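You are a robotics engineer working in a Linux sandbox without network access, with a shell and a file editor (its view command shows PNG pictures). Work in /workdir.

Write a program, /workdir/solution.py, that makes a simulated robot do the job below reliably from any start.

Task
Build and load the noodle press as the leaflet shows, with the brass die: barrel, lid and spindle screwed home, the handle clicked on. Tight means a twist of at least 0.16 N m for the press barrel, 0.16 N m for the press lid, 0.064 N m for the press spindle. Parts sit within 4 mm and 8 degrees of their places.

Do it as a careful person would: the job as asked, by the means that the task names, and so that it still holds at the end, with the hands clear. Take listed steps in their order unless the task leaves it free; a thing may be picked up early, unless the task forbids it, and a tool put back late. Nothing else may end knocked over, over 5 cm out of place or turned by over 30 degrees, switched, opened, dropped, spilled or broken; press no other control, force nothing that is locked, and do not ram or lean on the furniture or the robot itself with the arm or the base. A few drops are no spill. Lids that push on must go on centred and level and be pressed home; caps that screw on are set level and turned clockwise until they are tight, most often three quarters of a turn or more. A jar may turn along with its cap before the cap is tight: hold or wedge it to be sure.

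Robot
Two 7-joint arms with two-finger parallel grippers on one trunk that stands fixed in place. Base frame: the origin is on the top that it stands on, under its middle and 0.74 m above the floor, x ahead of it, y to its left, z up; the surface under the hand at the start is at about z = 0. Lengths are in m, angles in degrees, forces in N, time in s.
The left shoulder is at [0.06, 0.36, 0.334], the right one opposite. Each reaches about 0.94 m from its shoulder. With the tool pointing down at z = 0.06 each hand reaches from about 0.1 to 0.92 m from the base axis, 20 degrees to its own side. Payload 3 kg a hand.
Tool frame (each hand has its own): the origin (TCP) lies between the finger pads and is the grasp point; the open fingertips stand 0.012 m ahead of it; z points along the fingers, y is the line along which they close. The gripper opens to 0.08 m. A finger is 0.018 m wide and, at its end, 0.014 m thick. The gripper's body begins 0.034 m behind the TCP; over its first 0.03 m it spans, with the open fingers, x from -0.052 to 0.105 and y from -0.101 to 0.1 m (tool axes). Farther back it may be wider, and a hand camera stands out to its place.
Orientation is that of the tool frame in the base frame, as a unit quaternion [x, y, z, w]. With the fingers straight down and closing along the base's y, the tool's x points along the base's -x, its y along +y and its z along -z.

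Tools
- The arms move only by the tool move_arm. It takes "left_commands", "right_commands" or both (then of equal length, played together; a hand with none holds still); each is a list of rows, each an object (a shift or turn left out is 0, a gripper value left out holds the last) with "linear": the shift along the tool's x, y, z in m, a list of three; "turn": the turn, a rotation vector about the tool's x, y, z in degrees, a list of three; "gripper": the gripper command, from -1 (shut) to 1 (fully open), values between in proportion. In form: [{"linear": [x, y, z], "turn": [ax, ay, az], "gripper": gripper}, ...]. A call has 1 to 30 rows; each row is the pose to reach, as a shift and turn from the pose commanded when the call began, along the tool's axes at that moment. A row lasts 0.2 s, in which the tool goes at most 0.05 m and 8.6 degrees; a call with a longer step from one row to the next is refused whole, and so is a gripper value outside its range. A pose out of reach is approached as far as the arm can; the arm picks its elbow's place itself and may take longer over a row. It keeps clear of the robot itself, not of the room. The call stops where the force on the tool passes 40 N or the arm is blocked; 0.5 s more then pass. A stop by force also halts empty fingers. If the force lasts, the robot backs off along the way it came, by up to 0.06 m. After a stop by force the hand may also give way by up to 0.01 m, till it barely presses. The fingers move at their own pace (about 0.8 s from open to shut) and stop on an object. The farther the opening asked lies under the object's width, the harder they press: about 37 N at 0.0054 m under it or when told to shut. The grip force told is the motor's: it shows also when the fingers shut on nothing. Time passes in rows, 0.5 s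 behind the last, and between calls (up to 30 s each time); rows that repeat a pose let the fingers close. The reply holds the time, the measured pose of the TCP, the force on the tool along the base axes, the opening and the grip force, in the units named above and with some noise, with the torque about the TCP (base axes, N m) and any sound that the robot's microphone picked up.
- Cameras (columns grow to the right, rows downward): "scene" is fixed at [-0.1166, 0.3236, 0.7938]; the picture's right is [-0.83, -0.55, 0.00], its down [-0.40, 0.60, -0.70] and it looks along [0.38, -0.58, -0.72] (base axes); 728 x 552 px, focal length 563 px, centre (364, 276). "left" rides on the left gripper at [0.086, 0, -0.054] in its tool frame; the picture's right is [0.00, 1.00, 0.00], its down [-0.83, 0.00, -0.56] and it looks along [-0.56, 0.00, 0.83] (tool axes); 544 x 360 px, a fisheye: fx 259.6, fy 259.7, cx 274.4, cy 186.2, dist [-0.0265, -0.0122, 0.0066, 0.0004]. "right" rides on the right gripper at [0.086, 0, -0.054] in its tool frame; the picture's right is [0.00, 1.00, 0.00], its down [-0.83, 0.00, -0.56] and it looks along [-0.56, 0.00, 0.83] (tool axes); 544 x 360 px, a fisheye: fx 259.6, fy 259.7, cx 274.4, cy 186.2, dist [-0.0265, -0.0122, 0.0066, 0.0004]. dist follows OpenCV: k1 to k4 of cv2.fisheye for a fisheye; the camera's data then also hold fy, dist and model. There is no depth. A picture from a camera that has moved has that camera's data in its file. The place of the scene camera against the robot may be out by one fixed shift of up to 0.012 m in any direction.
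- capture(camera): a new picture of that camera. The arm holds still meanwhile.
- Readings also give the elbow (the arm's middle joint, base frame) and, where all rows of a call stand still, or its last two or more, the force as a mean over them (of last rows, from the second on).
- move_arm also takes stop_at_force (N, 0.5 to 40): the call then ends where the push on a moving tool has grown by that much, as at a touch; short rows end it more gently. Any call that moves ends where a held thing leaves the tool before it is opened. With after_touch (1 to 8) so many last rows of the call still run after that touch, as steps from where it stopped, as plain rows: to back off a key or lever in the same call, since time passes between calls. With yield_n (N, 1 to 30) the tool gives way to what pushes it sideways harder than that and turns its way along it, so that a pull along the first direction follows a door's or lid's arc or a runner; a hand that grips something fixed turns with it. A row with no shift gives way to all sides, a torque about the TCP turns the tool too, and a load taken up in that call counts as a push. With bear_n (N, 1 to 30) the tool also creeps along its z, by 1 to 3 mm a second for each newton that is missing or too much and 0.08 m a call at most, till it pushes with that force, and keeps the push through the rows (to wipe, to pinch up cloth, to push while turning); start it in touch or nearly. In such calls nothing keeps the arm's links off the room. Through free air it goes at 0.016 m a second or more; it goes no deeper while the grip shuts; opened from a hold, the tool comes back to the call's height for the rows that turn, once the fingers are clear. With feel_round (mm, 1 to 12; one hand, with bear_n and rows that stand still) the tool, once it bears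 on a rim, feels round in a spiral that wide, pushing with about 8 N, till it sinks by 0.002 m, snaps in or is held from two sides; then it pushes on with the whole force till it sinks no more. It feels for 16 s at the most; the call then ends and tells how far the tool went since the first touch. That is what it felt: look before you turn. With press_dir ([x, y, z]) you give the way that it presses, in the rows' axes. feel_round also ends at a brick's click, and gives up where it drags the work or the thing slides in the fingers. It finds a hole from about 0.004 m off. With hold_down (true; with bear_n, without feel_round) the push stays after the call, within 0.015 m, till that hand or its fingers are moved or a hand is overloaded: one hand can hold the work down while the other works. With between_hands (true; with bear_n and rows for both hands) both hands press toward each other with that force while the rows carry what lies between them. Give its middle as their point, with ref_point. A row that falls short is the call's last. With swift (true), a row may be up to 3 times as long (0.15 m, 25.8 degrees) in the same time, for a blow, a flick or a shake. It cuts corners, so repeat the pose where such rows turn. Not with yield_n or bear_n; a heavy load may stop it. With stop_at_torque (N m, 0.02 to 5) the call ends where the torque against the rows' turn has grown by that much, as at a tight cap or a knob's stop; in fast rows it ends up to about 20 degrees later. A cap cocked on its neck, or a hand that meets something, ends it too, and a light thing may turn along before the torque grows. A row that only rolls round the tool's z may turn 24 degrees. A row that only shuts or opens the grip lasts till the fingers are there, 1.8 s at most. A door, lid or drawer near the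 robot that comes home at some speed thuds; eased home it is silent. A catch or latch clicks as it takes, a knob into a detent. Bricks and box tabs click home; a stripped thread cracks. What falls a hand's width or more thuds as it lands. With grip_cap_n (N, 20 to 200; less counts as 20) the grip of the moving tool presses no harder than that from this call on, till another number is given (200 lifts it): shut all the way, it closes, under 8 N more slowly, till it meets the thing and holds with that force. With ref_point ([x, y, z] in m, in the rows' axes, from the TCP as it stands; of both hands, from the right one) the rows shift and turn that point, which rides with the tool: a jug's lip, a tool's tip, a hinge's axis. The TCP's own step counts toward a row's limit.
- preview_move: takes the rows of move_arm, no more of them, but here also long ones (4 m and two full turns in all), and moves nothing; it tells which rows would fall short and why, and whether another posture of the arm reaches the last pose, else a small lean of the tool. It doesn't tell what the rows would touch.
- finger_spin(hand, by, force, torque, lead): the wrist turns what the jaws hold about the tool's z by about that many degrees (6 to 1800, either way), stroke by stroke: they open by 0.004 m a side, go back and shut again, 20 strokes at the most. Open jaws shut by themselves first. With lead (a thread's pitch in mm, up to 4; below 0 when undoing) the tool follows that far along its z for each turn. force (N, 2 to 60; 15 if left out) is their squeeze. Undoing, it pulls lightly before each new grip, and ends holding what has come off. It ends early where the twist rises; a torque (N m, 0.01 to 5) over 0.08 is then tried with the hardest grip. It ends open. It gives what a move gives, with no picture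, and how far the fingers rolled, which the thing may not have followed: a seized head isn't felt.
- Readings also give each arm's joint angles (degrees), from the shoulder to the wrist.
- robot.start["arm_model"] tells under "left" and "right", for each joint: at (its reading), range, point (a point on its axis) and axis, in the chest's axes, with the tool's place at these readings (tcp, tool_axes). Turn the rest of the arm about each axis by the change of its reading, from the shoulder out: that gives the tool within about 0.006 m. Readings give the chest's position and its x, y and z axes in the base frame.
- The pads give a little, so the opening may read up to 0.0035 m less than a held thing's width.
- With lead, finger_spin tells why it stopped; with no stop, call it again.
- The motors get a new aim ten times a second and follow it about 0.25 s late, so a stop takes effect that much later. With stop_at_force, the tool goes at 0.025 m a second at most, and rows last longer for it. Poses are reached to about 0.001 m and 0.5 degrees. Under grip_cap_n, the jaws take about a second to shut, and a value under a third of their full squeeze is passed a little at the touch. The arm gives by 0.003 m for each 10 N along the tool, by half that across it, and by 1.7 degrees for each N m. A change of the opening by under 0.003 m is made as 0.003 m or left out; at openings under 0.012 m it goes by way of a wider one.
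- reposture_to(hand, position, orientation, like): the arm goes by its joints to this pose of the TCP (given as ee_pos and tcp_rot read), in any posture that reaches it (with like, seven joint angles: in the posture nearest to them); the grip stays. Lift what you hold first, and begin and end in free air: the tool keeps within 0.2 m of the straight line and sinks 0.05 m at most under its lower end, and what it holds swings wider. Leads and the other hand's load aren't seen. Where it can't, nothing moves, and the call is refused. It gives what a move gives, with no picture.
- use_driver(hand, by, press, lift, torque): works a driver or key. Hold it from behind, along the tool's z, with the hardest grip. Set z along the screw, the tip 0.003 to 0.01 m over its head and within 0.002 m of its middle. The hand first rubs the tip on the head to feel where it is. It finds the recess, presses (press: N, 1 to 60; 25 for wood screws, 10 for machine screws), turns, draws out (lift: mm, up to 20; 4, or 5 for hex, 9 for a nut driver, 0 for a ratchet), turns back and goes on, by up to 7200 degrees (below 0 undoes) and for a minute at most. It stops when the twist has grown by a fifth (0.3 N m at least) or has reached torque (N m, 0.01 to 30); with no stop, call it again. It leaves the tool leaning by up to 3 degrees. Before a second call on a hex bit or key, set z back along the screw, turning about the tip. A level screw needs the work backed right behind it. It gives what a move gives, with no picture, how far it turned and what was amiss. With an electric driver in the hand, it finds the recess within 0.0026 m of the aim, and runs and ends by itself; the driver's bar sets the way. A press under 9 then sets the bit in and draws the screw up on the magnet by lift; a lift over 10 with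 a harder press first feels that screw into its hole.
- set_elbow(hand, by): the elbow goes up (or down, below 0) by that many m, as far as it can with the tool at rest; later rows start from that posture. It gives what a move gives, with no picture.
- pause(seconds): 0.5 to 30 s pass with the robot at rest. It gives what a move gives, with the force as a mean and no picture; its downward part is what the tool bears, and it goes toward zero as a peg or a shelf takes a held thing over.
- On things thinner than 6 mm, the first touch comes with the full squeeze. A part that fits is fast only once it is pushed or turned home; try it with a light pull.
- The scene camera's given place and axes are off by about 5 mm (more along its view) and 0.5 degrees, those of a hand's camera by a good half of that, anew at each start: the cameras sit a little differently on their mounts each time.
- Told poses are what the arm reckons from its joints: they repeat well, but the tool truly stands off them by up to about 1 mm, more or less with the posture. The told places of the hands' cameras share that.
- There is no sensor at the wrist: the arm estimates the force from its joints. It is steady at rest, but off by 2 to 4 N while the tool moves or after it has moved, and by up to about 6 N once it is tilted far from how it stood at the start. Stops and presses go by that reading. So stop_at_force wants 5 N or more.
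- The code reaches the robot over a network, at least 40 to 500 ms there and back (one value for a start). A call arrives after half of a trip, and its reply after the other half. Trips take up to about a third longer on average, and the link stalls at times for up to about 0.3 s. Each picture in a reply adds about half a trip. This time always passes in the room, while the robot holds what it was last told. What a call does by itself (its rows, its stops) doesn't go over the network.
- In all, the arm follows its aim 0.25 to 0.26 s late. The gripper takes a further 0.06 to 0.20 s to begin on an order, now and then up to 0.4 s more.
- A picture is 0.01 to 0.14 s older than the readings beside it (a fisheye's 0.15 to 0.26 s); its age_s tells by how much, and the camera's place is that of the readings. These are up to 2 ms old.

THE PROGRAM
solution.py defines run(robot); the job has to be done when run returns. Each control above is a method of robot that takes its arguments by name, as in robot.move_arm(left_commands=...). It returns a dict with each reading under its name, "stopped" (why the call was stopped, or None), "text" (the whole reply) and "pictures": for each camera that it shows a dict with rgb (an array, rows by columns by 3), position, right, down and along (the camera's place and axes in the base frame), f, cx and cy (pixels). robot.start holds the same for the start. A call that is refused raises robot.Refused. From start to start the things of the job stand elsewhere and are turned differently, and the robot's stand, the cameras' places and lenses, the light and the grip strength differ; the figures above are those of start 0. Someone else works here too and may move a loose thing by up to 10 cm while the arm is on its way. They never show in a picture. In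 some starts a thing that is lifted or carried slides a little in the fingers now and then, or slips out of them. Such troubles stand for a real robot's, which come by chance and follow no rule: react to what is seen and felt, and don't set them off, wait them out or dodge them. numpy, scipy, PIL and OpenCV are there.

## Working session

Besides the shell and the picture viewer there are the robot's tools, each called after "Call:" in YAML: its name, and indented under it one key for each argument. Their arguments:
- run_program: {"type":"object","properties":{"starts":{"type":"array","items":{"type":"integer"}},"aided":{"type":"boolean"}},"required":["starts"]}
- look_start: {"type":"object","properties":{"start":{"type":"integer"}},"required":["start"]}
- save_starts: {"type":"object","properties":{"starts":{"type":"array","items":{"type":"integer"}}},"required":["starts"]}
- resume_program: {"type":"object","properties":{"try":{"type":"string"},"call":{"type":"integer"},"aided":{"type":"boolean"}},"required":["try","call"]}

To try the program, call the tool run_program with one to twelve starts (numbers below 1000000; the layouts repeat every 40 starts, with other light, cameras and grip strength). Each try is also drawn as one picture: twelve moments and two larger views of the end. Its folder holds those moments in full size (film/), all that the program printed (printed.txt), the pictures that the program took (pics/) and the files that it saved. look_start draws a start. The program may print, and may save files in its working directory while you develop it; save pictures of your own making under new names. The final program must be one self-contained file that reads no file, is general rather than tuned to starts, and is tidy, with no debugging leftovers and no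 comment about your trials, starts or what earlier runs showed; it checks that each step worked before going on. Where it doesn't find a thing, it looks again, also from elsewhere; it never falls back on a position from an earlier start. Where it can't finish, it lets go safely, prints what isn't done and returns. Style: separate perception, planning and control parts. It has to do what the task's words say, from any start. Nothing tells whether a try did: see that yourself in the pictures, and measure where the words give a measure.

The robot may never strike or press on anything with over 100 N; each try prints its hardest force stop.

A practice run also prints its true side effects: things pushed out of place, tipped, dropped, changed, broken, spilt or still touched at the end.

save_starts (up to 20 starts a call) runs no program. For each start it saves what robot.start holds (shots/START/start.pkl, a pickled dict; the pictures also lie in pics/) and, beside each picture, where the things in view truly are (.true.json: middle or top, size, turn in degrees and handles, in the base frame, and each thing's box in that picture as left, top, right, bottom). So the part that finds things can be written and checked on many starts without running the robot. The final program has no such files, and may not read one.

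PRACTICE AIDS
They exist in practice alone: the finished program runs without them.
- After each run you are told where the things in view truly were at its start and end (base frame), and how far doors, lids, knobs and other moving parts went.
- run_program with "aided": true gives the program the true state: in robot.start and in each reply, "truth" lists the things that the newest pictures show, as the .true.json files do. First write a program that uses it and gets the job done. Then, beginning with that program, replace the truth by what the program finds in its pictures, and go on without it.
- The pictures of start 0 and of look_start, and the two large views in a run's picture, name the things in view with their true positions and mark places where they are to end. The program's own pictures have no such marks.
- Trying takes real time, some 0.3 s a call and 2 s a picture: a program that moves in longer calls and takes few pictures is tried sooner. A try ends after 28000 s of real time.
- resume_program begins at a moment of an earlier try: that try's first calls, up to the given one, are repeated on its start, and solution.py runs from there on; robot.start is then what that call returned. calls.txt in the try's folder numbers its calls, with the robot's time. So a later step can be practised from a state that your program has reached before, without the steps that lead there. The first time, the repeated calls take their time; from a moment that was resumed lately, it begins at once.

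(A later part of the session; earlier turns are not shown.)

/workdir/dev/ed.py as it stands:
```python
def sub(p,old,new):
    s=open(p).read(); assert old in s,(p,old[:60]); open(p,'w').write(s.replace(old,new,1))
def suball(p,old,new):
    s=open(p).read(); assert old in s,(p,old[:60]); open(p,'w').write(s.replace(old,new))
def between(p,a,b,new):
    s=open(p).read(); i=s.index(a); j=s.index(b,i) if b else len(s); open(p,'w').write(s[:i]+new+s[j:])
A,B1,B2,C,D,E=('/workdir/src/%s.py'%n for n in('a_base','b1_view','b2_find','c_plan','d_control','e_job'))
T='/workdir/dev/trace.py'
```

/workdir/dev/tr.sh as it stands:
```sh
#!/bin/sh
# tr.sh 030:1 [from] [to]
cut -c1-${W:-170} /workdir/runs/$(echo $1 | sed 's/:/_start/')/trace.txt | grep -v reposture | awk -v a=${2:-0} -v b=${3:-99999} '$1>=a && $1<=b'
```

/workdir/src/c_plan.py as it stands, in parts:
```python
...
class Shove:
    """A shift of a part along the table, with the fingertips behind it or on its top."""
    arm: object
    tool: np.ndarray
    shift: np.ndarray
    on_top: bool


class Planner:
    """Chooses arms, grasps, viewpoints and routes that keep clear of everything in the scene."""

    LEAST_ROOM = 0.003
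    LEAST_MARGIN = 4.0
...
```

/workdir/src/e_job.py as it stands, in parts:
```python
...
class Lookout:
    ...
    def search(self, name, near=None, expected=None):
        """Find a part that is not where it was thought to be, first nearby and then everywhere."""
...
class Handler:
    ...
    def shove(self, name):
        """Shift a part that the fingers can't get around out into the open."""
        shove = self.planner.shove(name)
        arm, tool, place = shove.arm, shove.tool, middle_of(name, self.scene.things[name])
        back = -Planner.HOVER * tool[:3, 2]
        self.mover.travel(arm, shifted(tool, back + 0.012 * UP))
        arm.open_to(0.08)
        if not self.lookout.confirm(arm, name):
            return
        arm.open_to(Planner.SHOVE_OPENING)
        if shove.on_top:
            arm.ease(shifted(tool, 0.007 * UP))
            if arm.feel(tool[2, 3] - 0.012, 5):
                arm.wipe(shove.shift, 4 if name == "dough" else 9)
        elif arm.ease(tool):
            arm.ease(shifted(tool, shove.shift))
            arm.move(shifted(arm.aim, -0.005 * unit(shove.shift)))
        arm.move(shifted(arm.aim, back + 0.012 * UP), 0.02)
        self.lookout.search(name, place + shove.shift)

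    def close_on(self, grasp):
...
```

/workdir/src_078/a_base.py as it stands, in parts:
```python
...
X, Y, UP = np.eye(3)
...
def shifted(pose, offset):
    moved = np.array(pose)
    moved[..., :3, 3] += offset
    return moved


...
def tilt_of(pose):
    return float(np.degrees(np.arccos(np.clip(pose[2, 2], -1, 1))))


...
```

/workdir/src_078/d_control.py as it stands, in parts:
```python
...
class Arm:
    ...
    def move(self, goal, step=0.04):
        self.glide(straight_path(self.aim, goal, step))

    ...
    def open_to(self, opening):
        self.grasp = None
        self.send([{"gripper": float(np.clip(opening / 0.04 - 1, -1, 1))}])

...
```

```bash
cd /workdir && sed -n 150,313p src/a_base.py; cat dev/x_resume.py dev/x_short.py; cat dev/mk.sh
```

```text
def ring(radius, height, at=(0, 0)):
    """A circle, from its radius and height in millimetres."""
    return drum(radius / 1000, height / 1000 - 0.0001, height / 1000, at=at)


def lathe(*profile):
    """The cones of a turned part, from its profile: pairs of radius and height in millimetres."""
    return tuple(drum(r0 / 1000, z0 / 1000, z1 / 1000, r1 / 1000)
                 for (r0, z0), (r1, z1) in zip(profile, profile[1:]) if z1 > z0)


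LEGS = (0, 120, 240)


def stand_legs():
    cones = []
    for leg in LEGS:
        hip, knee, ankle = (tuple(r * level(leg) + z * UP)
                            for r, z in ((0.036, 0.056), (0.058, 0.049), (0.071, 0.004)))
        cones += [Cone(hip, knee, 0.007, 0.007), Cone(knee, ankle, 0.007, 0.007),
                  drum(0.017, 0, 0.005, at=0.078 * level(leg)[:2])]
    return tuple(cones)


def handle_grips():
    cones = []
    for way in (1, -1):
        root, swell, end = ((way * x, 0, 0.0125) for x in (0.012, 0.067, 0.074))
        cones += [Cone(root, swell, 0.007, 0.011), Cone(swell, end, 0.011, 0.0075)]
    return tuple(cones)


HUB_EDGES = (*lathe((13, 0), (13, 21), (11, 23)), ring(5.5, 0.1))


def hexagonal(radius, bottom, top):
    """The edges of a hexagonal prism, as thin rods; two of its corners lie on the x axis."""
    corners = [[tuple(radius * level(angle) + height * UP) for angle in range(0, 420, 60)]
               for height in (bottom, top)]
    pairs = [pair for row in corners for pair in zip(row, row[1:])] + list(zip(*corners))[:6]
    return tuple(Cone(a, b, 0.0001, 0.0001) for a, b in pairs)


@dataclass(frozen=True)
class Kind:
    """What is known beforehand of a kind of thing."""
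    colour: str
    solids: tuple         # a few cones that enclose it
    trim: str = ""        # a second colour, if some of it has one
    edges: tuple = ()     # the cones whose rims and flanks show in a picture, if not its solids
    plain: tuple = ()     # the cones that show its colour, if not its solids
    core: tuple = ()      # cones that hide what is behind them, but have no edges of their own
    hollow: Cone = None   # the space inside it that can be looked into
    rests: tuple = (0,)   # the angles about its x axis at which it can rest, the likeliest first
    period: int = 0       # the turn about its axis after which it looks the same; 0 if it is round
    least: float = 0.08   # the lowest score at which it counts as seen
    lookalike: float = 0.17   # the score that other things may reach which merely resemble it

    @property
    def faintest(self):
        """The lowest score at which it counts as seen once it has proved hard to see."""
        return 0.4 * self.least

    @property
    def colours(self):
        return (self.colour, self.trim) if self.trim else (self.colour,)

    @property
    def height(self):
        return max(cone.end[2] for cone in self.solids)


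KINDS = {
    "stand": Kind(
        "red", lathe((40, 55), (40, 63), (26, 63), (26, 72)) + stand_legs(),
        edges=(*lathe((39.7, 54.7), (39.7, 62.7)), ring(25.8, 72.2),
               *(ring(3.8, 7.5, 0.086 * level(leg)[:2]) for leg in LEGS)),
        plain=stand_legs(), period=120),
    "saucer": Kind("steel", lathe((40, 0), (50, 13)), edges=(ring(50, 13),)),
    "block": Kind("beech", lathe((35, 0), (35, 30))),
    "die": Kind(
        "brass", lathe((22, 0), (22, 14)), edges=lathe((21, 0), (22, 1), (22, 13), (21, 14)),
        plain=lathe((7, 12), (7, 14)), rests=(0, 90), lookalike=0.33),
    "barrel": Kind(
        "steel", lathe((29, 0), (29, 19), (25.5, 19), (25.5, 92)),
        edges=(*lathe((29, 0), (29, 19), (25.6, 19), (25.6, 91), (24.6, 92)),
               ring(22.8, 92), ring(20.8, 20), ring(26, 0.1)),
        hollow=drum(0.0228, 0.019, 0.1), rests=(92.7, 0, 180), least=0.15),
    "dough": Kind("cream", lathe((20, 0), (20, 60)), edges=lathe((20, 0.5), (20, 58.5)),
                  rests=(0, 90), least=0.15),
    "piston": Kind(
        "blue", lathe((22, 0), (22, 24)),
        edges=lathe((19.8, 0), (21.8, 2), (21.8, 23), (20.8, 24)), rests=(0, 90)),
    "lid": Kind(
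        "red", lathe((29, 0), (29, 27), (12, 27), (12, 37)),
        edges=(*lathe((28, 0), (29, 1), (29, 25.5), (27, 27.5), (12, 27.5), (12, 37)),
               ring(5.9, 37), ring(26, 0.1)),
        rests=(0, 90, 180)),
    "spindle": Kind(
        "steel", lathe((6, 0), (6, 72), (10.5, 72), (10.5, 86), (5, 86), (5, 100)),
        edges=(*lathe((5.8, 0), (5.8, 72)), *hexagonal(0.0115, 0.072, 0.086),
               *lathe((5, 86), (5, 99), (4, 100))),
        plain=lathe((6, 40), (6, 84), (10, 84), (10, 86), (5, 86), (5, 100)),
        core=lathe((10.3, 72.5), (10.3, 85.5)), rests=(86.7,), period=60, lookalike=0.2),
    "handle": Kind(
        "walnut", lathe((13, 0), (13, 23)) + handle_grips(), trim="steel",
        edges=HUB_EDGES + handle_grips(), plain=handle_grips(), rests=(0, 90, 180), period=180,
        least=0.15),
}
SHAPES = {**KINDS, "hub": Kind("steel", HUB_EDGES, core=handle_grips())}


def box_points(xs, ys, zs):
    return np.stack(np.meshgrid(xs, ys, zs), -1).reshape(-1, 3)


FINGERTIP = 0.012


def finger_bodies(opening):
    """The corners of the convex pieces of both fingers, in the tool's frame."""
    pad = box_points((-0.009, 0.009), (0.0, 0.014), (FINGERTIP, -0.008))
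    shank = np.vstack([box_points((-0.010, 0.010), (0.003, 0.017), (-0.004,)),
                       box_points((-0.011, 0.011), (0.014, 0.028), (-0.016, -0.034))])
    return [(body + opening / 2 * Y) * (1, side, 1) for body in (pad, shank) for side in (1, -1)]


def cones_of(name, pose):
    return [cone.placed(pose) for cone in KINDS[name].solids]


@cache
def surface_of(name):
    return np.vstack([cone.surface(around=24) for cone in KINDS[name].solids])


def middle_of(name, pose):
    return apply(pose, KINDS[name].height / 2 * UP)


def foot_of(name, pose):
    """The point just over the table under a thing's middle, as a list of one."""
    return np.array([[*middle_of(name, pose)[:2], 0.003]])


def on_table(name, axes, place):
    """The pose of a thing with these axes that touches the table with its middle over `place`."""
    pose = frame(axes=axes)
    lowest = apply(pose, surface_of(name))[:, 2].min()
    return shifted(pose, (*(place[:2] - middle_of(name, pose)[:2]), -lowest))


def resting(name, rest, yaw=0.0, place=(0.0, 0.0)):
    return on_table(name, turn(UP, yaw) @ turn(X, rest), place)


def propped(name, pose):
    """Whether this is the spindle lying with one end up on something."""
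    return name == "spindle" and 0.12 < abs(pose[2, 2]) < 0.9


class Trouble(Exception):
    """A step did not work out; the message says how."""



# dev only: go on from a logged state (dev/resume.json: run, index, name)
def _restore(robot):
    import json,sys,os
    cfg=json.load(open('/workdir/dev/resume.json')); r='/workdir/runs/'+cfg['run'].replace(':','_start'); k=int(r.split('start')[1])
    st=pickle.load(open('/workdir/shots/%d/start.pkl'%(k%20),'rb')) if 'arm_model' not in robot.start else robot.start
    robot.start.setdefault('arm_model',st['arm_model']); robot.start.setdefault('chest position',st['chest position'])
    J=_J['job']=Job(robot); L=pickle.load(open(r+'/log.pkl','rb')); e=L[cfg['index']]
    def view(x):
        a=next(a for a in J.arms if a.name==x['arm']); p=dict(x['pic'],rgb=cv2.imdecode(x['png'],1)); return View(p,a.eye,x['tool'],x['gap'])
    for a in J.arms:
        x=[x for x in L[:cfg['index']+1] if x['arm']==a.name][-1]; a.eye.wood=x['wood']
        a.parked=bool(np.abs(a.joints-a.PARKED).max()<12)
    n=next(j for j,x in enumerate(L) if not x['tag'].startswith('sweep'))
    J.scene.things=dict(L[n]['things']); J.scene.clutter=Clutter(Chart([view(x) for x in L[:n]]),J.scene.fixed+J.scene.guards+J.scene.cones(KINDS))
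    for a in J.arms: a.eye.mount=[x for x in L if x['arm']==a.name and not x['tag'].startswith(('sweep','calib'))or x is L[-1]][0]['mount']
    J.scene.things={k:v.copy() for k,v in e['things'].items()}; J.scene.press=list(e['mounted'])
    if 'at' in cfg: J.scene.things[cfg['name']][:2,3]=cfg['at']
    return J,cfg
def _body(J,cfg):
    names=list(PARTS)
    try: J.recover(cfg['name'])
    except Trouble: pass
    for n in names[names.index(cfg['name']):]: J.fit(n)
def run(robot):
    J,cfg=_restore(robot); _J['name']=cfg['name']
    try:
        try: _body(J,cfg); print('done')
        except Trouble as t: print('Stopped',t)
        J.withdraw()
    finally:
        _t('END'); pickle.dump(_LOG,open('log.pkl','wb'))

def _body(J,cfg):
    try: J.recover(cfg['name'])
    except Trouble: pass
    J.fit(cfg['name'])
#!/bin/sh
cd /workdir; cat src/*.py dev/trace.py $1 > solution.py; python3 -c "import solution"
```

```bash
cd /workdir && cp -r src src_084 && python3 - <<'E'
exec(open('/workdir/dev/ed.py').read())
sub(C,'''    shift: np.ndarray
    on_top: bool
''','''    shift: np.ndarray
    on_top: bool

    @property
    def opening(self):
        """Fingers that reach in flat only get to a part's near side, which is narrow."""
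        return 0.0 if self.on_top and tilt_of(self.tool) < 123 else Planner.SHOVE_OPENING
''')
sub(E,'''        arm.open_to(Planner.SHOVE_OPENING)
        if shove.on_top:''','''        arm.open_to(shove.opening)
        if shove.on_top:''')
sub(E,'''        arm.move(shifted(arm.aim, back + 0.012 * UP), 0.02)
        self.lookout.search(name, place + shove.shift)''','''        arm.move(shifted(arm.aim, back + 0.012 * UP), 0.02)
        arm.open_to(0.08)
        self.lookout.search(name, place + shove.shift)''')
E
cat dev/resume.json; dev/mk.sh "dev/x_resume.py dev/x_short.py"; grep -n "def tilt_of" -A4 src/a_base.py
```

```text
{"run":"080:39","index":18,"name":"die","at":[0.36,0.2]}
65:def tilt_of(pose):
66-    return float(np.degrees(np.arccos(np.clip(pose[2, 2], -1, 1))))
67-
68-
69-def angle_between(a, b):
```

```bash
cd /workdir && python3 - <<'E'
exec(open('/workdir/dev/ed.py').read())
sub(E,'''0.02)
        arm.open_to(0.08)
        self.lookout.search(name, place + shove.shift)''','''0.02)
        self.lookout.search(name, place + shove.shift)''')
E
dev/mk.sh "dev/x_resume.py dev/x_short.py"
```

```text
(no output)
```

Call:
resume_program:
  try: "079_start39"
  call: 404
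  aided: true

```text
start 39: the program ran to its end; ended at 1813 s after 297 calls; force stops 0; side effects: none; picture: runs/085_start39/film.png
truly, at the start (base frame, m): brass vermicelli die middle [0.393, 0.216, 0.007], turned -84.0 degrees; rice dough roll middle [0.392, 0.432, 0.034], turned 68.0 degrees; press piston middle [0.393, 0.064, 0.012], turned -9.0 degrees; press barrel middle [0.47, 0.308, 0.027], turned -179.0 degrees; press lid middle [0.18, -0.043, 0.019], turned 113.0 degrees; press spindle middle [0.383, -0.043, 0.056], turned -83.0 degrees; press handle middle [0.502, -0.252, 0.012], turned -102.0 degrees; leaflet middle [0.659, 0.196, 0.133], turned -92.0 degrees; spindle block middle [0.383, -0.042, 0.015], turned 97.0 degrees; dough saucer middle [0.392, 0.432, 0.007], turned 68.0 degrees
truly, at the end (base frame, m): brass vermicelli die middle [0.305, 0.151, 0.007], turned -84.0 degrees; rice dough roll middle [0.392, 0.432, 0.034], turned 68.0 degrees; press piston middle [0.393, 0.064, 0.012], turned -9.0 degrees; press barrel middle [0.47, 0.308, 0.027], turned -179.0 degrees; press lid middle [0.18, -0.043, 0.019], turned 113.0 degrees; press spindle middle [0.383, -0.043, 0.056], turned -83.0 degrees; press handle middle [0.502, -0.252, 0.012], turned -102.0 degrees
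Trying again, as the die can't be taken where it lies.
Trying again, as the die can't be taken where it lies.
Trying again, as the die can't be taken where it lies.
Trying again, as the die can't be taken where it lies.
Trying again, as the die can't be taken where it lies.
Trying again, as the die can't be taken where it lies.
Trying again, as the die can't be taken where it lies.
Trying again, as the die can't be taken where it lies.
Trying again, as the die can't be taken where it lies.
Stopped the die could not be fitted
```

```bash
cd /workdir && W=150 dev/tr.sh 085:39 | grep -v on_press | head -60; ls runs/085_start39/film | head -20
```

```text
1003.1 RECOVER die [0.312, 0.133, 0.26]
1019.8  see 1 barrel 0.38 True err [1.0, 0.3, 0.7] tilt 93/93
1019.8  see 1 piston 0.89 True err [0.8, 0.2, 0.0] tilt 0/0
1019.8  see 1 die 0.00 False err [1.9, -0.2, 0.0] tilt 0/0
1049.3  see 5 die 0.50 True err [1.8, 0.6, 0.0] tilt 0/0
1049.3 FIT die
1049.3  plan die NONE
1049.3  shove die left top [326.4, 172.6, 27.9] [0.0, 65.0, 0.0] lean 59 swing -30 cpu 9.8
1095.8   feel True to 0.0159 at [326.5, 171.9, 27.8]  [-1.0, -0.7, 0.3]
1101.2   wipe [326.3, 235.2, 20.2] [-0.4, -5.9, 10.1]
1119.4  see 8 die 0.48 True err [1.2, 1.8, 0.0] tilt 0/0
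1136.7  see 10 die 0.22 True err [0.2, -0.0, 0.0] tilt 0/0
1136.7  plan die NONE
1136.7  shove die left push [356.3, 189.2, 20.2] [-30.3, -17.5, 0.0] lean 50 swing 210 cpu 9.6
1184.3  see 13 piston 0.82 True err [0.8, -0.4, 0.0] tilt 0/0
1184.3  see 13 die 0.00 False err [8.9, -8.5, 15.0] tilt 90/0
1215.2  see 17 die 0.47 True err [0.9, 0.3, 0.0] tilt 0/0
1215.2  plan die NONE
1215.2 TROUBLE the die can't be taken where it lies
1215.2 RECOVER die [0.282, 0.122, 0.129]
1256.0  see 21 piston 0.82 True err [0.9, -0.5, 0.0] tilt 0/0
1256.0  see 21 die 0.00 False err [10.9, -4.7, 15.0] tilt 90/0
1287.0  see 25 die 0.50 True err [0.9, 0.0, 0.0] tilt 0/0
1287.0  plan die NONE
1287.0 TROUBLE the die can't be taken where it lies
1287.0 RECOVER die [0.283, 0.122, 0.129]
1327.1  see 29 piston 0.80 True err [0.9, 0.1, 0.0] tilt 0/0
1327.1  see 29 die 0.00 False err [10.9, -5.0, 15.0] tilt 90/0
1358.1  see 33 die 0.48 True err [0.7, -0.1, 0.0] tilt 0/0
1358.1  plan die NONE
1358.1 TROUBLE the die can't be taken where it lies
1358.1 RECOVER die [0.283, 0.121, 0.128]
1398.2  see 37 piston 0.83 True err [0.9, 0.1, 0.0] tilt 0/0
1398.2  see 37 die 0.00 False err [10.7, -5.1, 15.0] tilt 90/0
1429.3  see 41 die 0.41 True err [0.1, -0.4, 0.0] tilt 0/0
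1429.3  plan die NONE
1429.3 TROUBLE the die can't be taken where it lies
1429.3 RECOVER die [0.283, 0.122, 0.129]
1470.2  see 45 piston 0.80 True err [0.9, 0.1, 0.0] tilt 0/0
1470.2  see 45 die 0.00 False err [-0.9, -3.4, 0.0] tilt 0/0
1501.5  see 49 die 0.41 True err [0.1, -0.3, 0.0] tilt 0/0
1501.5  plan die NONE
1501.5 TROUBLE the die can't be taken where it lies
1501.5 RECOVER die [0.284, 0.122, 0.129]
1542.9  see 53 piston 0.82 True err [0.9, 0.3, 0.0] tilt 0/0
1542.9  see 53 die 0.00 False err [10.1, -5.3, 15.0] tilt 90/0
1574.2  see 57 die 0.44 True err [0.4, -0.4, 0.0] tilt 0/0
1574.2  plan die NONE
1574.2 TROUBLE the die can't be taken where it lies
1574.2 RECOVER die [0.283, 0.122, 0.129]
1615.5  see 61 piston 0.80 True err [1.0, 0.2, 0.0] tilt 0/0
1615.5  see 61 die 0.00 False err [10.4, -5.4, 15.0] tilt 90/0
1646.7  see 65 die 0.46 True err [0.5, -0.2, 0.0] tilt 0/0
1646.7  plan die NONE
1646.7 TROUBLE the die can't be taken where it lies
1646.7 RECOVER die [0.284, 0.122, 0.129]
1687.8  see 69 piston 0.82 True err [0.7, 0.1, 0.0] tilt 0/0
1687.8  see 69 die 0.00 False err [10.5, -5.2, 15.0] tilt 90/0
1719.0  see 73 die 0.44 True err [0.5, -0.2, 0.0] tilt 0/0
1719.0  plan die NONE
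00_1003s.png
01_1061s.png
02_1119s.png
03_1179s.png
04_1242s.png
05_1308s.png
06_1451s.png
07_1529s.png
08_1610s.png
09_1695s.png
10_1790s.png
11_1813s.png
```

```bash
cd /workdir && rm -rf src && cp -r src_084 src && cat dev/u2.py dev/u3.py
```

```text
import sys; sys.path.insert(0,'/workdir/dev')
from rig import *
run,name=sys.argv[1:3]
sc,pl=rig(run); sc,pl=rig(run,next(j for j,e in enumerate(pickle.load(open('/tmp/rig_%s.pkl'%run.replace(':','_start'),'rb'))[1]) if e[0]=='confirm '+name))
c=sc.things['stand'][:2,3]; print(c,sc.press)
for r,a in eval(sys.argv[3]):
    pose=resting(name,0,0,c+r/1000*level(a)[:2]); sc.things[name]=pose; pl.failures=[]
    if sc.clearance(apply(pose,surface_of(name)),(name,),False)<0: continue
    t0=time.process_time(); out=[]
    for k in range(3):
        t=pl.transfer(name)
        if t: out.append('GRASP'); break
        try: s=pl.shove(name)
        except Trouble: out.append('STUCK'); break
        out.append('%s %s lean %.0f yaw %.0f shift %.0f@%.0f'%(s.arm.name,'top' if s.on_top else 'push',180-tilt_of(s.tool),heading(-s.tool[:3,2]),1000*np.linalg.norm(s.shift),heading(s.shift)))
        sc.things[name]=shifted(sc.things[name],s.shift)
    print(r,a,out,'%.0fs'%(time.process_time()-t0),flush=True)
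import sys; sys.path.insert(0,'/workdir/dev')
from rig import *
run,name=sys.argv[1:3]
sc,pl=rig(run); sc,pl=rig(run,next(j for j,e in enumerate(pickle.load(open('/tmp/rig_%s.pkl'%run.replace(':','_start'),'rb'))[1]) if e[0]=='confirm '+name))
c=sc.things['stand'][:2,3]; print(c,heading(sc.things['stand'][:3,0]),{k:v[:2,3] for k,v in sc.things.items()})
pose=resting(name,0,0,c); sc.things[name]=pose; pts=hand_points(.018); top=np.append(c,KINDS[name].height)
for yaw in (60,180,-60):
  for lean in (-55,-62,-70,-76):
    t=frame(top,hand_axes(yaw,lean))@frame(-0.024*UP); t[2,3]+=top[2]-apply(t,finger_points(.018))[:,2].min(); T=t[None]
    s='yaw %d lean %d pts %.3f stand %.3f palm %.3f'%(yaw,lean,sc.clearance(apply(T,pts),(name,))[0],clearance_from(sc.cones(sc.press),apply(T,pts))[0],sc.palm_room(T,(name,))[0])
    for arm in pl.arms:
        q,m=arm.kinematics.solve(T); room,low=pl.room(arm,T,q,pts,(name,)); s+=' | %s m %.0f room %.3f low %.3f cost %.1f'%(arm.name[0],m[0],room[0],low[0],pl.rate(arm,T,pts,(name,),lengthwise=True)[0])
    print(s)
```

View /workdir/runs/085_start39/film/01_1061s.png

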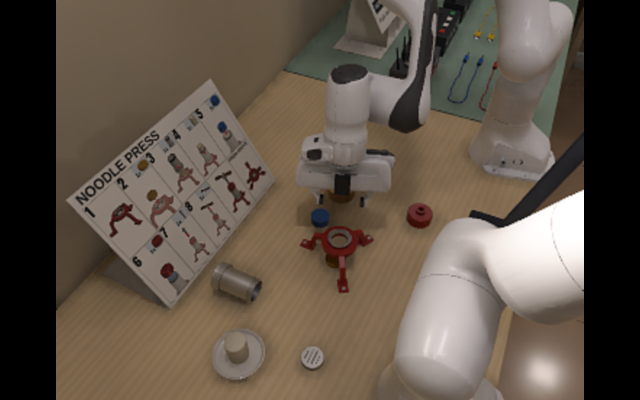

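```bash
cd /workdir && cat src/*.py > solution.py && awk 'length>100' solution.py | wc -l && python3 -c "import solution" && cp -r src src_086
```

```text
0
```

Call:
run_program:
  starts: [200,201,202,203,204,205,206,207,208,209,210,211]

```text
start 200: the program ran to its end; ended at 836 s after 326 calls; force stops 0; side effects: none; picture: runs/086_start200/film.png
truly, at the start (base frame, m): brass vermicelli die middle [0.134, 0.054, 0.007], turned -128.0 degrees; rice dough roll middle [0.38, 0.066, 0.034], turned 111.0 degrees; press piston middle [0.14, -0.108, 0.012], turned 167.0 degrees; press barrel middle [0.367, -0.062, 0.027], turned 86.0 degrees; press lid middle [0.225, -0.331, 0.019], turned 156.0 degrees; press spindle middle [0.353, -0.299, 0.056], turned -58.0 degrees; press handle middle [0.439, -0.402, 0.012], turned 172.0 degrees; leaflet middle [0.583, -0.125, 0.133], turned -91.0 degrees; spindle block middle [0.353, -0.299, 0.015], turned 122.0 degrees; dough saucer middle [0.38, 0.066, 0.007], turned 111.0 degrees; steel ribbon die middle [0.26, 0.08, 0.007], turned -90.0 degrees
truly, at the end (base frame, m): press barrel middle [0.31, -0.16, 0.108], turned 30.0 degrees; press lid middle [0.31, -0.16, 0.162], turned -85.0 degrees; press spindle middle [0.31, -0.16, 0.217], turned 60.0 degrees; press handle middle [0.31, -0.16, 0.264], turned -90.0 degrees
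The press is built and loaded.

start 201: the program ran to its end; ended at 1094 s after 470 calls; force stops 0; side effects: none; picture: runs/086_start201/film.png
truly, at the start (base frame, m): brass vermicelli die middle [0.235, -0.04, 0.007], turned 38.0 degrees; rice dough roll middle [0.373, 0.428, 0.034], turned 103.0 degrees; press piston middle [0.448, -0.112, 0.012], turned -172.0 degrees; press barrel middle [0.345, 0.285, 0.027], turned -50.0 degrees; press lid middle [0.471, 0.045, 0.019], turned 99.0 degrees; press spindle middle [0.347, 0.014, 0.056], turned -95.0 degrees; press handle middle [0.265, -0.148, 0.012], turned 149.0 degrees; leaflet middle [0.641, 0.077, 0.133], turned -92.0 degrees; spindle block middle [0.347, 0.014, 0.015], turned 85.0 degrees; dough saucer middle [0.373, 0.428, 0.007], turned 103.0 degrees
truly, at the end (base frame, m): press barrel middle [0.31, 0.14, 0.108], turned 15.0 degrees; press lid middle [0.31, 0.14, 0.162], turned -158.0 degrees; press spindle middle [0.31, 0.14, 0.217], turned 35.0 degrees; press handle middle [0.31, 0.14, 0.264], turned 90.0 degrees
Trying again, as the fingers did not get hold of the die.
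Trying again, as the piston slipped out of the fingers.
Trying again, as the spindle slipped out of the fingers.
The press is built and loaded.

start 202: the program ran to its end; ended at 837 s after 325 calls; force stops 0; side effects: none; picture: runs/086_start202/film.png
truly, at the start (base frame, m): brass vermicelli die middle [0.143, 0.004, 0.007], turned 14.0 degrees; rice dough roll middle [0.385, 0.087, 0.034], turned 114.0 degrees; press piston middle [0.414, -0.145, 0.012], turned 98.0 degrees; press barrel middle [0.406, -0.041, 0.027], turned -6.0 degrees; press lid middle [0.229, -0.487, 0.019], turned -57.0 degrees; press spindle middle [0.273, -0.292, 0.056], turned -99.0 degrees; press handle middle [0.43, -0.586, 0.012], turned 145.0 degrees; leaflet middle [0.593, -0.138, 0.133], turned -96.0 degrees; spindle block middle [0.273, -0.292, 0.015], turned 81.0 degrees; dough saucer middle [0.385, 0.087, 0.007], turned 114.0 degrees
truly, at the end (base frame, m): press barrel middle [0.26, -0.16, 0.108], turned 29.0 degrees; press lid middle [0.26, -0.16, 0.162], turned 31.0 degrees; press spindle middle [0.26, -0.16, 0.217], turned -2.0 degrees; press handle middle [0.26, -0.16, 0.264], turned -89.0 degrees
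The press is built and loaded.

start 203: the program ran to its end; ended at 889 s after 345 calls; force stops 0; side effects: none; picture: runs/086_start203/film.png
truly, at the start (base frame, m): brass vermicelli die middle [0.555, 0.203, 0.007], turned 120.0 degrees; rice dough roll middle [0.354, 0.221, 0.034], turned 100.0 degrees; press piston middle [0.391, -0.322, 0.012], turned 59.0 degrees; press barrel middle [0.196, -0.201, 0.027], turned 166.0 degrees; press lid middle [0.344, 0.032, 0.019], turned -91.0 degrees; press spindle middle [0.357, -0.193, 0.056], turned -87.0 degrees; press handle middle [0.228, -0.313, 0.012], turned -16.0 degrees; leaflet middle [0.593, -0.128, 0.133], turned -86.0 degrees; spindle block middle [0.357, -0.193, 0.015], turned 93.0 degrees
truly, at the end (base frame, m): press barrel middle [0.31, -0.06, 0.108], turned 61.0 degrees; press lid middle [0.31, -0.06, 0.162], turned -92.0 degrees; press spindle middle [0.31, -0.06, 0.217], turned 13.0 degrees; press handle middle [0.31, -0.06, 0.264], turned 91.0 degrees
The press is built and loaded.

start 204: the program ran to its end; ended at 878 s after 356 calls; force stops 0; side effects: none; picture: runs/086_start204/film.png
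truly, at the start (base frame, m): brass vermicelli die middle [0.483, 0.097, 0.007], turned 103.0 degrees; rice dough roll middle [0.374, 0.306, 0.034], turned 68.0 degrees; press piston middle [0.301, -0.27, 0.012], turned -105.0 degrees; press barrel middle [0.432, -0.093, 0.027], turned 10.0 degrees; press lid middle [0.186, -0.018, 0.019], turned 55.0 degrees; press spindle middle [0.282, -0.142, 0.056], turned -105.0 degrees; press handle middle [0.385, -0.406, 0.012], turned -62.0 degrees; leaflet middle [0.646, -0.098, 0.133], turned -92.0 degrees; spindle block middle [0.282, -0.142, 0.015], turned 75.0 degrees
truly, at the end (base frame, m): press barrel middle [0.31, -0.01, 0.108], turned -44.0 degrees; press lid middle [0.31, -0.01, 0.162], turned 25.0 degrees; press spindle middle [0.31, -0.01, 0.217], turned -45.0 degrees; press handle middle [0.31, -0.01, 0.264], turned -91.0 degrees
Trying again, as the fingers did not get hold of the dough.
The press is built and loaded.

start 205: the program ran to its end; ended at 846 s after 370 calls; force stops 0; side effects: none; picture: runs/086_start205/film.png
truly, at the start (base frame, m): brass vermicelli die middle [0.248, -0.26, 0.007], turned 35.0 degrees; rice dough roll middle [0.355, 0.221, 0.034], turned 95.0 degrees; press piston middle [0.479, -0.155, 0.012], turned 136.0 degrees; press barrel middle [0.476, 0.122, 0.027], turned -55.0 degrees; press lid middle [0.471, 0.005, 0.019], turned 79.0 degrees; press spindle middle [0.374, -0.265, 0.056], turned -126.0 degrees; press handle middle [0.465, -0.402, 0.012], turned 146.0 degrees; leaflet middle [0.648, -0.16, 0.133], turned -91.0 degrees; spindle block middle [0.374, -0.265, 0.015], turned 54.0 degrees; steel ribbon die middle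 [0.26, 0.13, 0.007], turned -90.0 degrees; dough saucer middle [0.355, 0.221, 0.007], turned 95.0 degrees
truly, at the end (base frame, m): press barrel middle [0.31, -0.11, 0.108], turned 30.0 degrees; press lid middle [0.31, -0.11, 0.162], turned 20.0 degrees; press spindle middle [0.31, -0.11, 0.217], turned -61.0 degrees; press handle middle [0.31, -0.11, 0.264], turned -90.0 degrees
Trying again, as the die slipped out of the fingers.
The press is built and loaded.

start 206: the program ran to its end; ended at 857 s after 370 calls; force stops 0; side effects: none; picture: runs/086_start206/film.png
truly, at the start (base frame, m): brass vermicelli die middle [0.4, -0.202, 0.007], turned 161.0 degrees; rice dough roll middle [0.364, 0.228, 0.034], turned 86.0 degrees; press piston middle [0.486, -0.2, 0.012], turned -8.0 degrees; press barrel middle [0.458, -0.044, 0.028], turned 22.0 degrees; press lid middle [0.321, -0.398, 0.019], turned -134.0 degrees; press spindle middle [0.404, -0.287, 0.056], turned -97.0 degrees; press handle middle [0.131, -0.142, 0.012], turned -165.0 degrees; leaflet middle [0.63, -0.138, 0.133], turned -90.0 degrees; spindle block middle [0.404, -0.287, 0.015], turned 83.0 degrees
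truly, at the end (base frame, m): press lid middle [0.31, -0.11, 0.162], turned -48.0 degrees; press handle middle [0.31, -0.11, 0.264], turned 90.0 degrees
Trying again, as the dough slipped out of the fingers.
The press is built and loaded.

start 207: the program ran to its end; ended at 962 s after 493 calls; force stops 11, the hardest at 61 N; side effects: np lid is still touched; picture: runs/086_start207/film.png
truly, at the start (base frame, m): brass vermicelli die middle [0.386, 0.185, 0.007], turned 150.0 degrees; rice dough roll middle [0.433, 0.319, 0.034], turned 101.0 degrees; press piston middle [0.46, -0.082, 0.012], turned 78.0 degrees; press barrel middle [0.421, 0.085, 0.027], turned -123.0 degrees; press lid middle [0.182, 0.016, 0.019], turned -143.0 degrees; press spindle middle [0.364, -0.039, 0.056], turned -94.0 degrees; press handle middle [0.246, -0.138, 0.012], turned -47.0 degrees; leaflet middle [0.653, 0.162, 0.133], turned -88.0 degrees; dough saucer middle [0.433, 0.319, 0.007], turned 101.0 degrees; gas knob middle [0.475, 0.63, 0.014], turned -135.0 degrees; steel ribbon die middle [0.26, 0.38, 0.007], turned -90.0 degrees
truly, at the end (base frame, m): press piston middle [0.309, 0.14, 0.153], turned 62.0 degrees; press barrel middle [0.31, 0.14, 0.108], turned 76.0 degrees; press lid middle [0.31, 0.14, 0.168], turned -104.0 degrees; press spindle middle [0.364, -0.039, 0.056], turned -94.0 degrees; press handle middle [0.246, -0.138, 0.012], turned -47.0 degrees; dough saucer middle [0.433, 0.319, 0.007], turned 101.0 degrees; steel ribbon die middle [0.26, 0.38, 0.007], turned -90.0 degrees; leaflet middle [0.653, 0.162, 0.133], turned -88.0 degrees
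Trying again, as the barrel slipped out of the fingers.
Trying again, as the lid slipped out of the fingers.
Trying again, as the lid does not sit between the fingers as it should.
Trying again, as the lid does not sit between the fingers as it should.
Trying again, as the lid does not go into its place.
Trying again, as the left arm did not get through: stopped in row 4 (left hand): the force on the tool passed its limit at 45 N (the readings are from after the stop); the commanded pose is now the measured one.
Trying again, as the left arm did not get through: stopped in row 3 (left hand): the force on the tool passed its limit at 45 N (the readings are from after the stop); the commanded pose is now the measured one.
Trying again, as the left arm did not get through: stopped in row 3 (left hand): the force on the tool passed its limit at 44 N (the readings are from after the stop); the commanded pose is now the measured one.
Trying again, as the left arm did not get through: stopped in row 3 (left hand): the force on the tool passed its limit at 44 N (the readings are from after the stop); the commanded pose is now the measured one.
Trying again, as the left arm did not get through: stopped in row 3 (left hand): the force on the tool passed its limit at 42 N (the readings are from after the stop); the commanded pose is now the measured one.
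Stopped, as the lid could not be fitted.
The left arm stays where it is, as the left arm did not get through: stopped in row 3 (left hand): the force on the tool passed its limit at 43 N (the readings are from after the stop); the commanded pose is now the measured one.
Not fitted: lid, spindle, handle.

start 208: the program ran to its end; ended at 801 s after 327 calls; force stops 0; side effects: none; picture: runs/086_start208/film.png
truly, at the start (base frame, m): brass vermicelli die middle [0.313, -0.268, 0.007], turned -30.0 degrees; rice dough roll middle [0.454, 0.144, 0.034], turned 81.0 degrees; press piston middle [0.453, -0.429, 0.012], turned 105.0 degrees; press barrel middle [0.296, -0.036, 0.03], turned 56.0 degrees; press lid middle [0.222, -0.165, 0.019], turned -20.0 degrees; press spindle middle [0.467, -0.249, 0.056], turned -51.0 degrees; press handle middle [0.199, -0.569, 0.012], turned 32.0 degrees; spindle block middle [0.467, -0.249, 0.015], turned 129.0 degrees; leaflet middle [0.651, -0.276, 0.133], turned -95.0 degrees; dough saucer middle [0.454, 0.144, 0.007], turned 81.0 degrees; steel ribbon die middle [0.26, 0.08, 0.007], turned -90.0 degrees
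truly, at the end (base frame, m): press barrel middle [0.31, -0.16, 0.108], turned -17.0 degrees; press lid middle [0.31, -0.16, 0.162], turned 49.0 degrees; press spindle middle [0.31, -0.16, 0.217], turned 59.0 degrees; press handle middle [0.31, -0.16, 0.264], turned 90.0 degrees
The press is built and loaded.

start 209: the program ran to its end; ended at 899 s after 383 calls; force stops 0; side effects: none; picture: runs/086_start209/film.png
truly, at the start (base frame, m): brass vermicelli die middle [0.129, 0.139, 0.007], turned 121.0 degrees; rice dough roll middle [0.363, 0.414, 0.034], turned 71.0 degrees; press piston middle [0.127, -0.156, 0.012], turned -6.0 degrees; press barrel middle [0.467, 0.039, 0.027], turned 120.0 degrees; press lid middle [0.471, 0.217, 0.019], turned 144.0 degrees; press spindle middle [0.351, -0.064, 0.056], turned -108.0 degrees; press handle middle [0.149, -0.008, 0.012], turned -10.0 degrees; leaflet middle [0.651, 0.12, 0.133], turned -84.0 degrees; spindle block middle [0.351, -0.064, 0.015], turned 72.0 degrees; dough saucer middle [0.363, 0.414, 0.007], turned 71.0 degrees; gas knob middle [0.475, 0.63, 0.014], turned -135.0 degrees; inner cap middle [0.39, 0.635, 0.007], turned -90.0 degrees; steel ribbon die middle [0.26, 0.38, 0.007], turned -90.0 degrees; gas knob middle [0.475, 0.705, 0.014], turned -55.0 degrees
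truly, at the end (base frame, m): press barrel middle [0.31, 0.14, 0.108], turned -30.0 degrees; press lid middle [0.31, 0.14, 0.162], turned -111.0 degrees; press spindle middle [0.31, 0.14, 0.217], turned 83.0 degrees; press handle middle [0.31, 0.14, 0.264], turned -91.0 degrees
Trying again, as the die slipped out of the fingers.
Trying again, as the spindle has slid down between the fingers.
The press is built and loaded.

start 210: the program ran to its end; ended at 1077 s after 474 calls; force stops 0; side effects: none; picture: runs/086_start210/film.png
truly, at the start (base frame, m): brass vermicelli die middle [0.473, 0.425, 0.007], turned -100.0 degrees; rice dough roll middle [0.355, 0.369, 0.034], turned 88.0 degrees; press piston middle [0.307, -0.204, 0.012], turned -96.0 degrees; press barrel middle [0.184, 0.151, 0.027], turned -120.0 degrees; press lid middle [0.483, 0.071, 0.019], turned 75.0 degrees; press spindle middle [0.425, -0.042, 0.056], turned -115.0 degrees; press handle middle [0.197, -0.206, 0.012], turned -120.0 degrees; leaflet middle [0.652, 0.169, 0.133], turned -84.0 degrees; dough saucer middle [0.355, 0.369, 0.007], turned 88.0 degrees; steel ribbon die middle [0.26, 0.38, 0.007], turned -90.0 degrees; gas knob middle [0.475, 0.63, 0.014], turned -135.0 degrees; spindle block middle [0.425, -0.042, 0.015], turned 65.0 degrees; inner cap middle [0.39, 0.635, 0.007], turned -90.0 degrees; gas knob middle [0.475, 0.705, 0.014], turned -55.0 degrees
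truly, at the end (base frame, m): press barrel middle [0.31, 0.14, 0.108], turned 30.0 degrees; press lid middle [0.31, 0.14, 0.162], turned 164.0 degrees; press spindle middle [0.31, 0.14, 0.217], turned -15.0 degrees; press handle middle [0.31, 0.14, 0.264], turned -91.0 degrees
Trying again, as the piston slipped out of the fingers.
The press is built and loaded.

start 211: the program ran to its end; ended at 890 s after 347 calls; force stops 0; side effects: none; picture: runs/086_start211/film.png
truly, at the start (base frame, m): brass vermicelli die middle [0.324, -0.09, 0.007], turned 17.0 degrees; rice dough roll middle [0.294, 0.38, 0.034], turned 98.0 degrees; press piston middle [0.175, 0.058, 0.012], turned -28.0 degrees; press barrel middle [0.36, 0.194, 0.027], turned -33.0 degrees; press lid middle [0.125, -0.077, 0.019], turned 109.0 degrees; press spindle middle [0.426, -0.134, 0.056], turned -92.0 degrees; press handle middle [0.116, -0.2, 0.012], turned -162.0 degrees; leaflet middle [0.606, 0.031, 0.133], turned -86.0 degrees; spindle block middle [0.426, -0.134, 0.015], turned 88.0 degrees
truly, at the end (base frame, m): press barrel middle [0.31, 0.04, 0.108], turned 30.0 degrees; press lid middle [0.31, 0.04, 0.162], turned -161.0 degrees; press spindle middle [0.31, 0.04, 0.217], turned 30.0 degrees; press handle middle [0.31, 0.04, 0.264], turned -88.0 degrees
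The press is built and loaded.
```

```bash
cd /workdir && ls runs/086_start207 && wc -l runs/086_start207/calls.txt && sed -n '300,493p' runs/086_start207/calls.txt | cut -c1-170 | awk 'NR<=6'; ls runs/086_start207/pics | tail -45 | grep png | tr '\n' ' '
```

```text
calls.txt
film
film.png
pics
printed.txt
solution.py
493 runs/086_start207/calls.txt
300 646.5 s move_arm
301 646.6 s capture
302 661.9 s preview_move
303 667.5 s move_arm
304 667.6 s capture
305 668.2 s preview_move
413_left.png 416_left.png 423_left.png 429_left.png 436_left.png 440_left.png 444_left.png 448_left.png 452_left.png 456_left.png 461_left.png 465_left.png 469_left.png 473_left.png 477_left.png 481_left.png 485_left.png 496_left.png 499_left.png 503_left.png 511_left.png 516_left.png 524_left.png 
```

View /workdir/runs/086_start207/film.png

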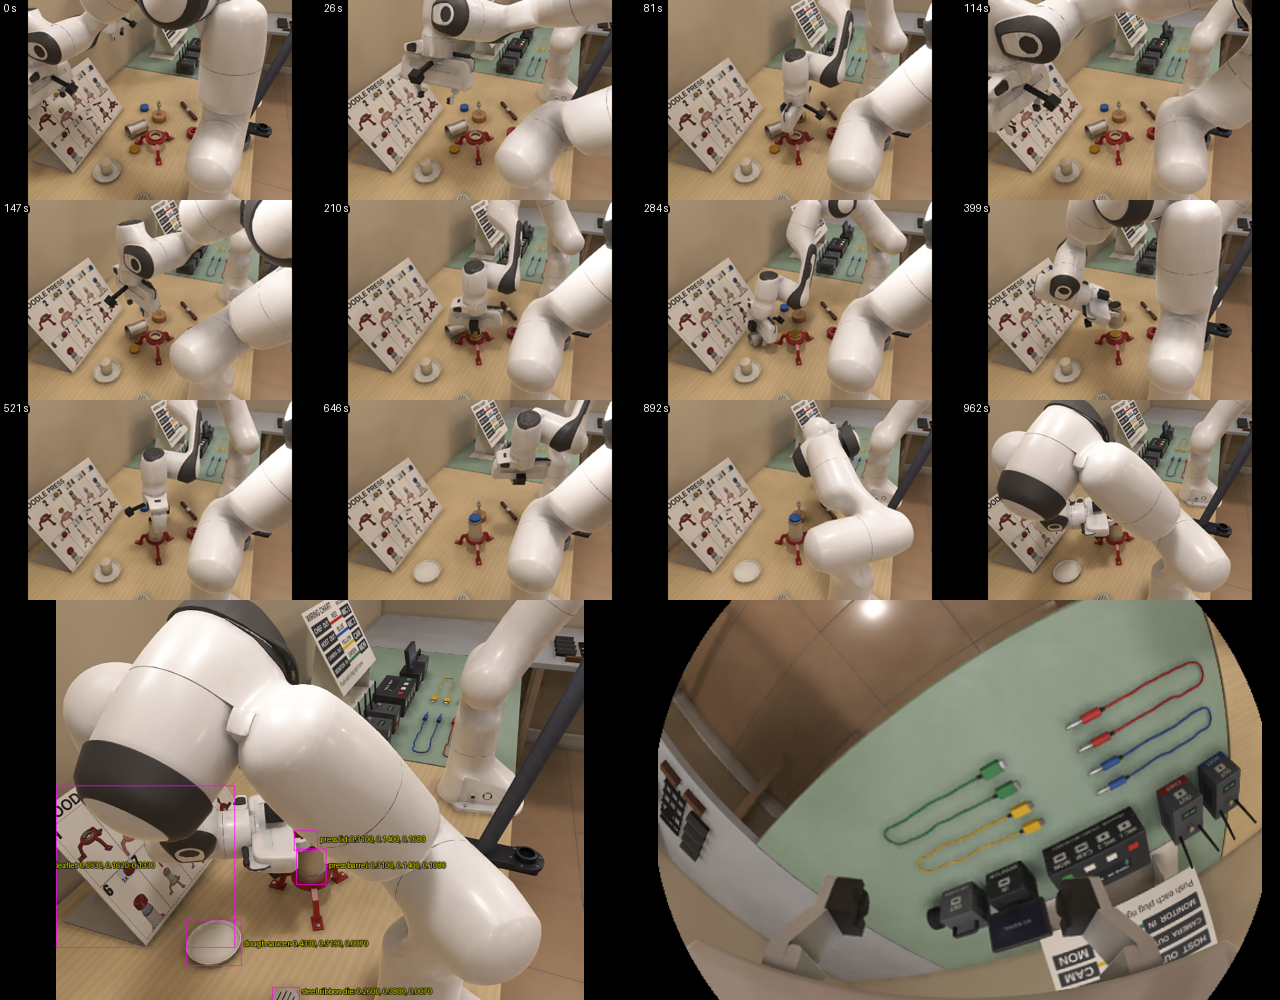

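```bash
cd /workdir && sed -n '296,493p' runs/086_start207/calls.txt | awk '{printf "%s:%s:%s ", $1,$2,substr($4,1,4)}' ; echo; ls runs/086_start207/pics | grep png | tail -48 | tr '\n' ' '
```

```text
296:640.1:move 297:640.9:move 298:641.0:capt 299:641.3:prev 300:646.5:move 301:646.6:capt 302:661.9:prev 303:667.5:move 304:667.6:capt 305:668.2:prev 306:669.6:move 307:671.0:move 308:673.9:move 309:675.3:move 310:676.8:move 311:676.9:capt 312:678.6:move 313:678.9:prev 314:685.5:move 315:686.7:move 316:686.8:capt 317:688.7:move 318:692.0:move 319:693.0:move 320:694.8:move 321:695.0:prev 322:699.1:move 323:699.2:capt 324:699.4:prev 325:703.4:move 326:703.5:capt 327:704.8:prev 328:709.2:move 329:712.0:repo 330:715.4:repo 331:715.5:prev 332:722.3:move 333:724.3:move 334:724.4:capt 335:725.0:prev 336:726.0:move 337:727.4:move 338:728.9:move 339:731.7:move 340:733.1:move 341:734.8:move 342:734.9:capt 343:736.2:move 344:737.9:move 345:738.1:prev 346:741.3:move 347:741.5:capt 348:741.7:prev 349:748.2:move 350:748.3:capt 351:749.6:prev 352:756.0:move 353:756.1:capt 354:756.6:prev 355:758.0:move 356:759.4:move 357:762.2:move 358:763.6:move 359:765.3:move 360:765.4:capt 361:766.8:move 362:768.4:move 363:768.6:prev 364:771.8:move 365:772.0:capt 366:772.2:prev 367:778.2:move 368:778.3:capt 369:779.5:prev 370:785.5:move 371:785.6:capt 372:786.2:prev 373:787.0:move 374:788.4:move 375:791.2:move 376:792.7:move 377:794.2:move 378:794.3:capt 379:796.2:move 380:796.7:prev 381:803.3:move 382:804.5:move 383:804.6:capt 384:806.1:move 385:807.6:move 386:809.0:move 387:811.4:move 388:815.2:move 389:816.8:move 390:816.9:capt 391:818.4:move 392:820.5:move 393:822.1:move 394:822.2:capt 395:823.8:move 396:825.4:move 397:827.0:move 398:827.1:capt 399:828.6:move 400:831.0:move 401:832.6:move 402:832.7:capt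 403:834.2:move 404:835.7:move 405:837.4:move 406:837.5:capt 407:839.0:move 408:840.9:move 409:842.5:move 410:842.7:capt 411:844.2:move 412:845.8:move 413:847.4:move 414:847.5:capt 415:849.0:move 416:850.5:move 417:852.1:move 418:852.2:capt 419:853.7:move 420:854.9:move 421:856.5:move 422:856.6:capt 423:858.1:move 424:860.2:move 425:861.8:move 426:861.9:capt 427:863.4:move 428:864.9:move 429:866.5:move 430:866.7:capt 431:868.2:move 432:869.6:move 433:871.2:move 434:871.4:capt 435:872.9:move 436:874.2:move 437:875.8:move 438:875.9:capt 439:877.2:move 440:877.5:prev 441:884.2:move 442:885.2:move 443:888.8:move 444:890.0:move 445:891.6:move 446:891.9:prev 447:895.3:move 448:895.4:capt 449:895.6:prev 450:901.7:move 451:901.8:capt 452:903.0:prev 453:909.6:move 454:910.6:move 455:910.8:capt 456:911.3:prev 457:912.7:move 458:914.1:move 459:915.5:move 460:918.3:move 461:919.7:move 462:921.5:move 463:921.6:capt 464:923.5:move 465:923.8:prev 466:930.4:move 467:931.6:move 468:931.8:capt 469:933.3:move 470:934.7:move 471:936.1:move 472:938.4:move 473:942.5:move 474:944.2:move 475:944.3:capt 476:945.8:move 477:947.6:move 478:949.0:move 479:950.1:move 480:950.5:prev 481:951.5:move 482:952.6:move 483:952.9:prev 484:954.0:move 485:955.1:move 486:955.4:prev 487:956.6:move 488:957.7:move 489:958.0:prev 490:959.0:move 491:960.3:move 492:960.6:prev 493:961.6:move 
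261_right.png 264_right.png 274_right.png 279_right.png 285_right.png 288_right.png 299_right.png 303_right.png 309_right.png 312_right.png 321_right.png 339_right.png 343_right.png 346_right.png 353_right.png 359_right.png 366_right.png 369_right.png 378_left.png 386_left.png 391_left.png 394_left.png 397_left.png 405_left.png 410_left.png 413_left.png 416_left.png 423_left.png 429_left.png 436_left.png 440_left.png 444_left.png 448_left.png 452_left.png 456_left.png 461_left.png 465_left.png 469_left.png 473_left.png 477_left.png 481_left.png 485_left.png 496_left.png 499_left.png 503_left.png 511_left.png 516_left.png 524_left.png 
```

```bash
cd /workdir && mkdir -p v && cat > dev/sheet.py <<'E'
import sys,cv2,numpy as np,glob
run=sys.argv[1].replace(':','_start'); ids=sys.argv[2].split(','); cols=int(sys.argv[3]) if len(sys.argv)>3 else 3
ims=[]
for i in ids:
    f=glob.glob('/workdir/runs/%s/pics/%03d_*.png'%(run,int(i)))[0]; im=cv2.imread(f); im=cv2.resize(im,(544,360)); cv2.putText(im,i,(5,22),0,.7,(0,255,255),2); ims.append(im)
while len(ims)%cols: ims.append(ims[0]*0)
cv2.imwrite('/workdir/v/a.png',np.vstack([np.hstack(ims[k:k+cols]) for k in range(0,len(ims),cols)]))
E
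python3 dev/sheet.py 086:207 386,391,405,410,423,429,436,440,503,511,516,524 3
```

```text
(no output)
```

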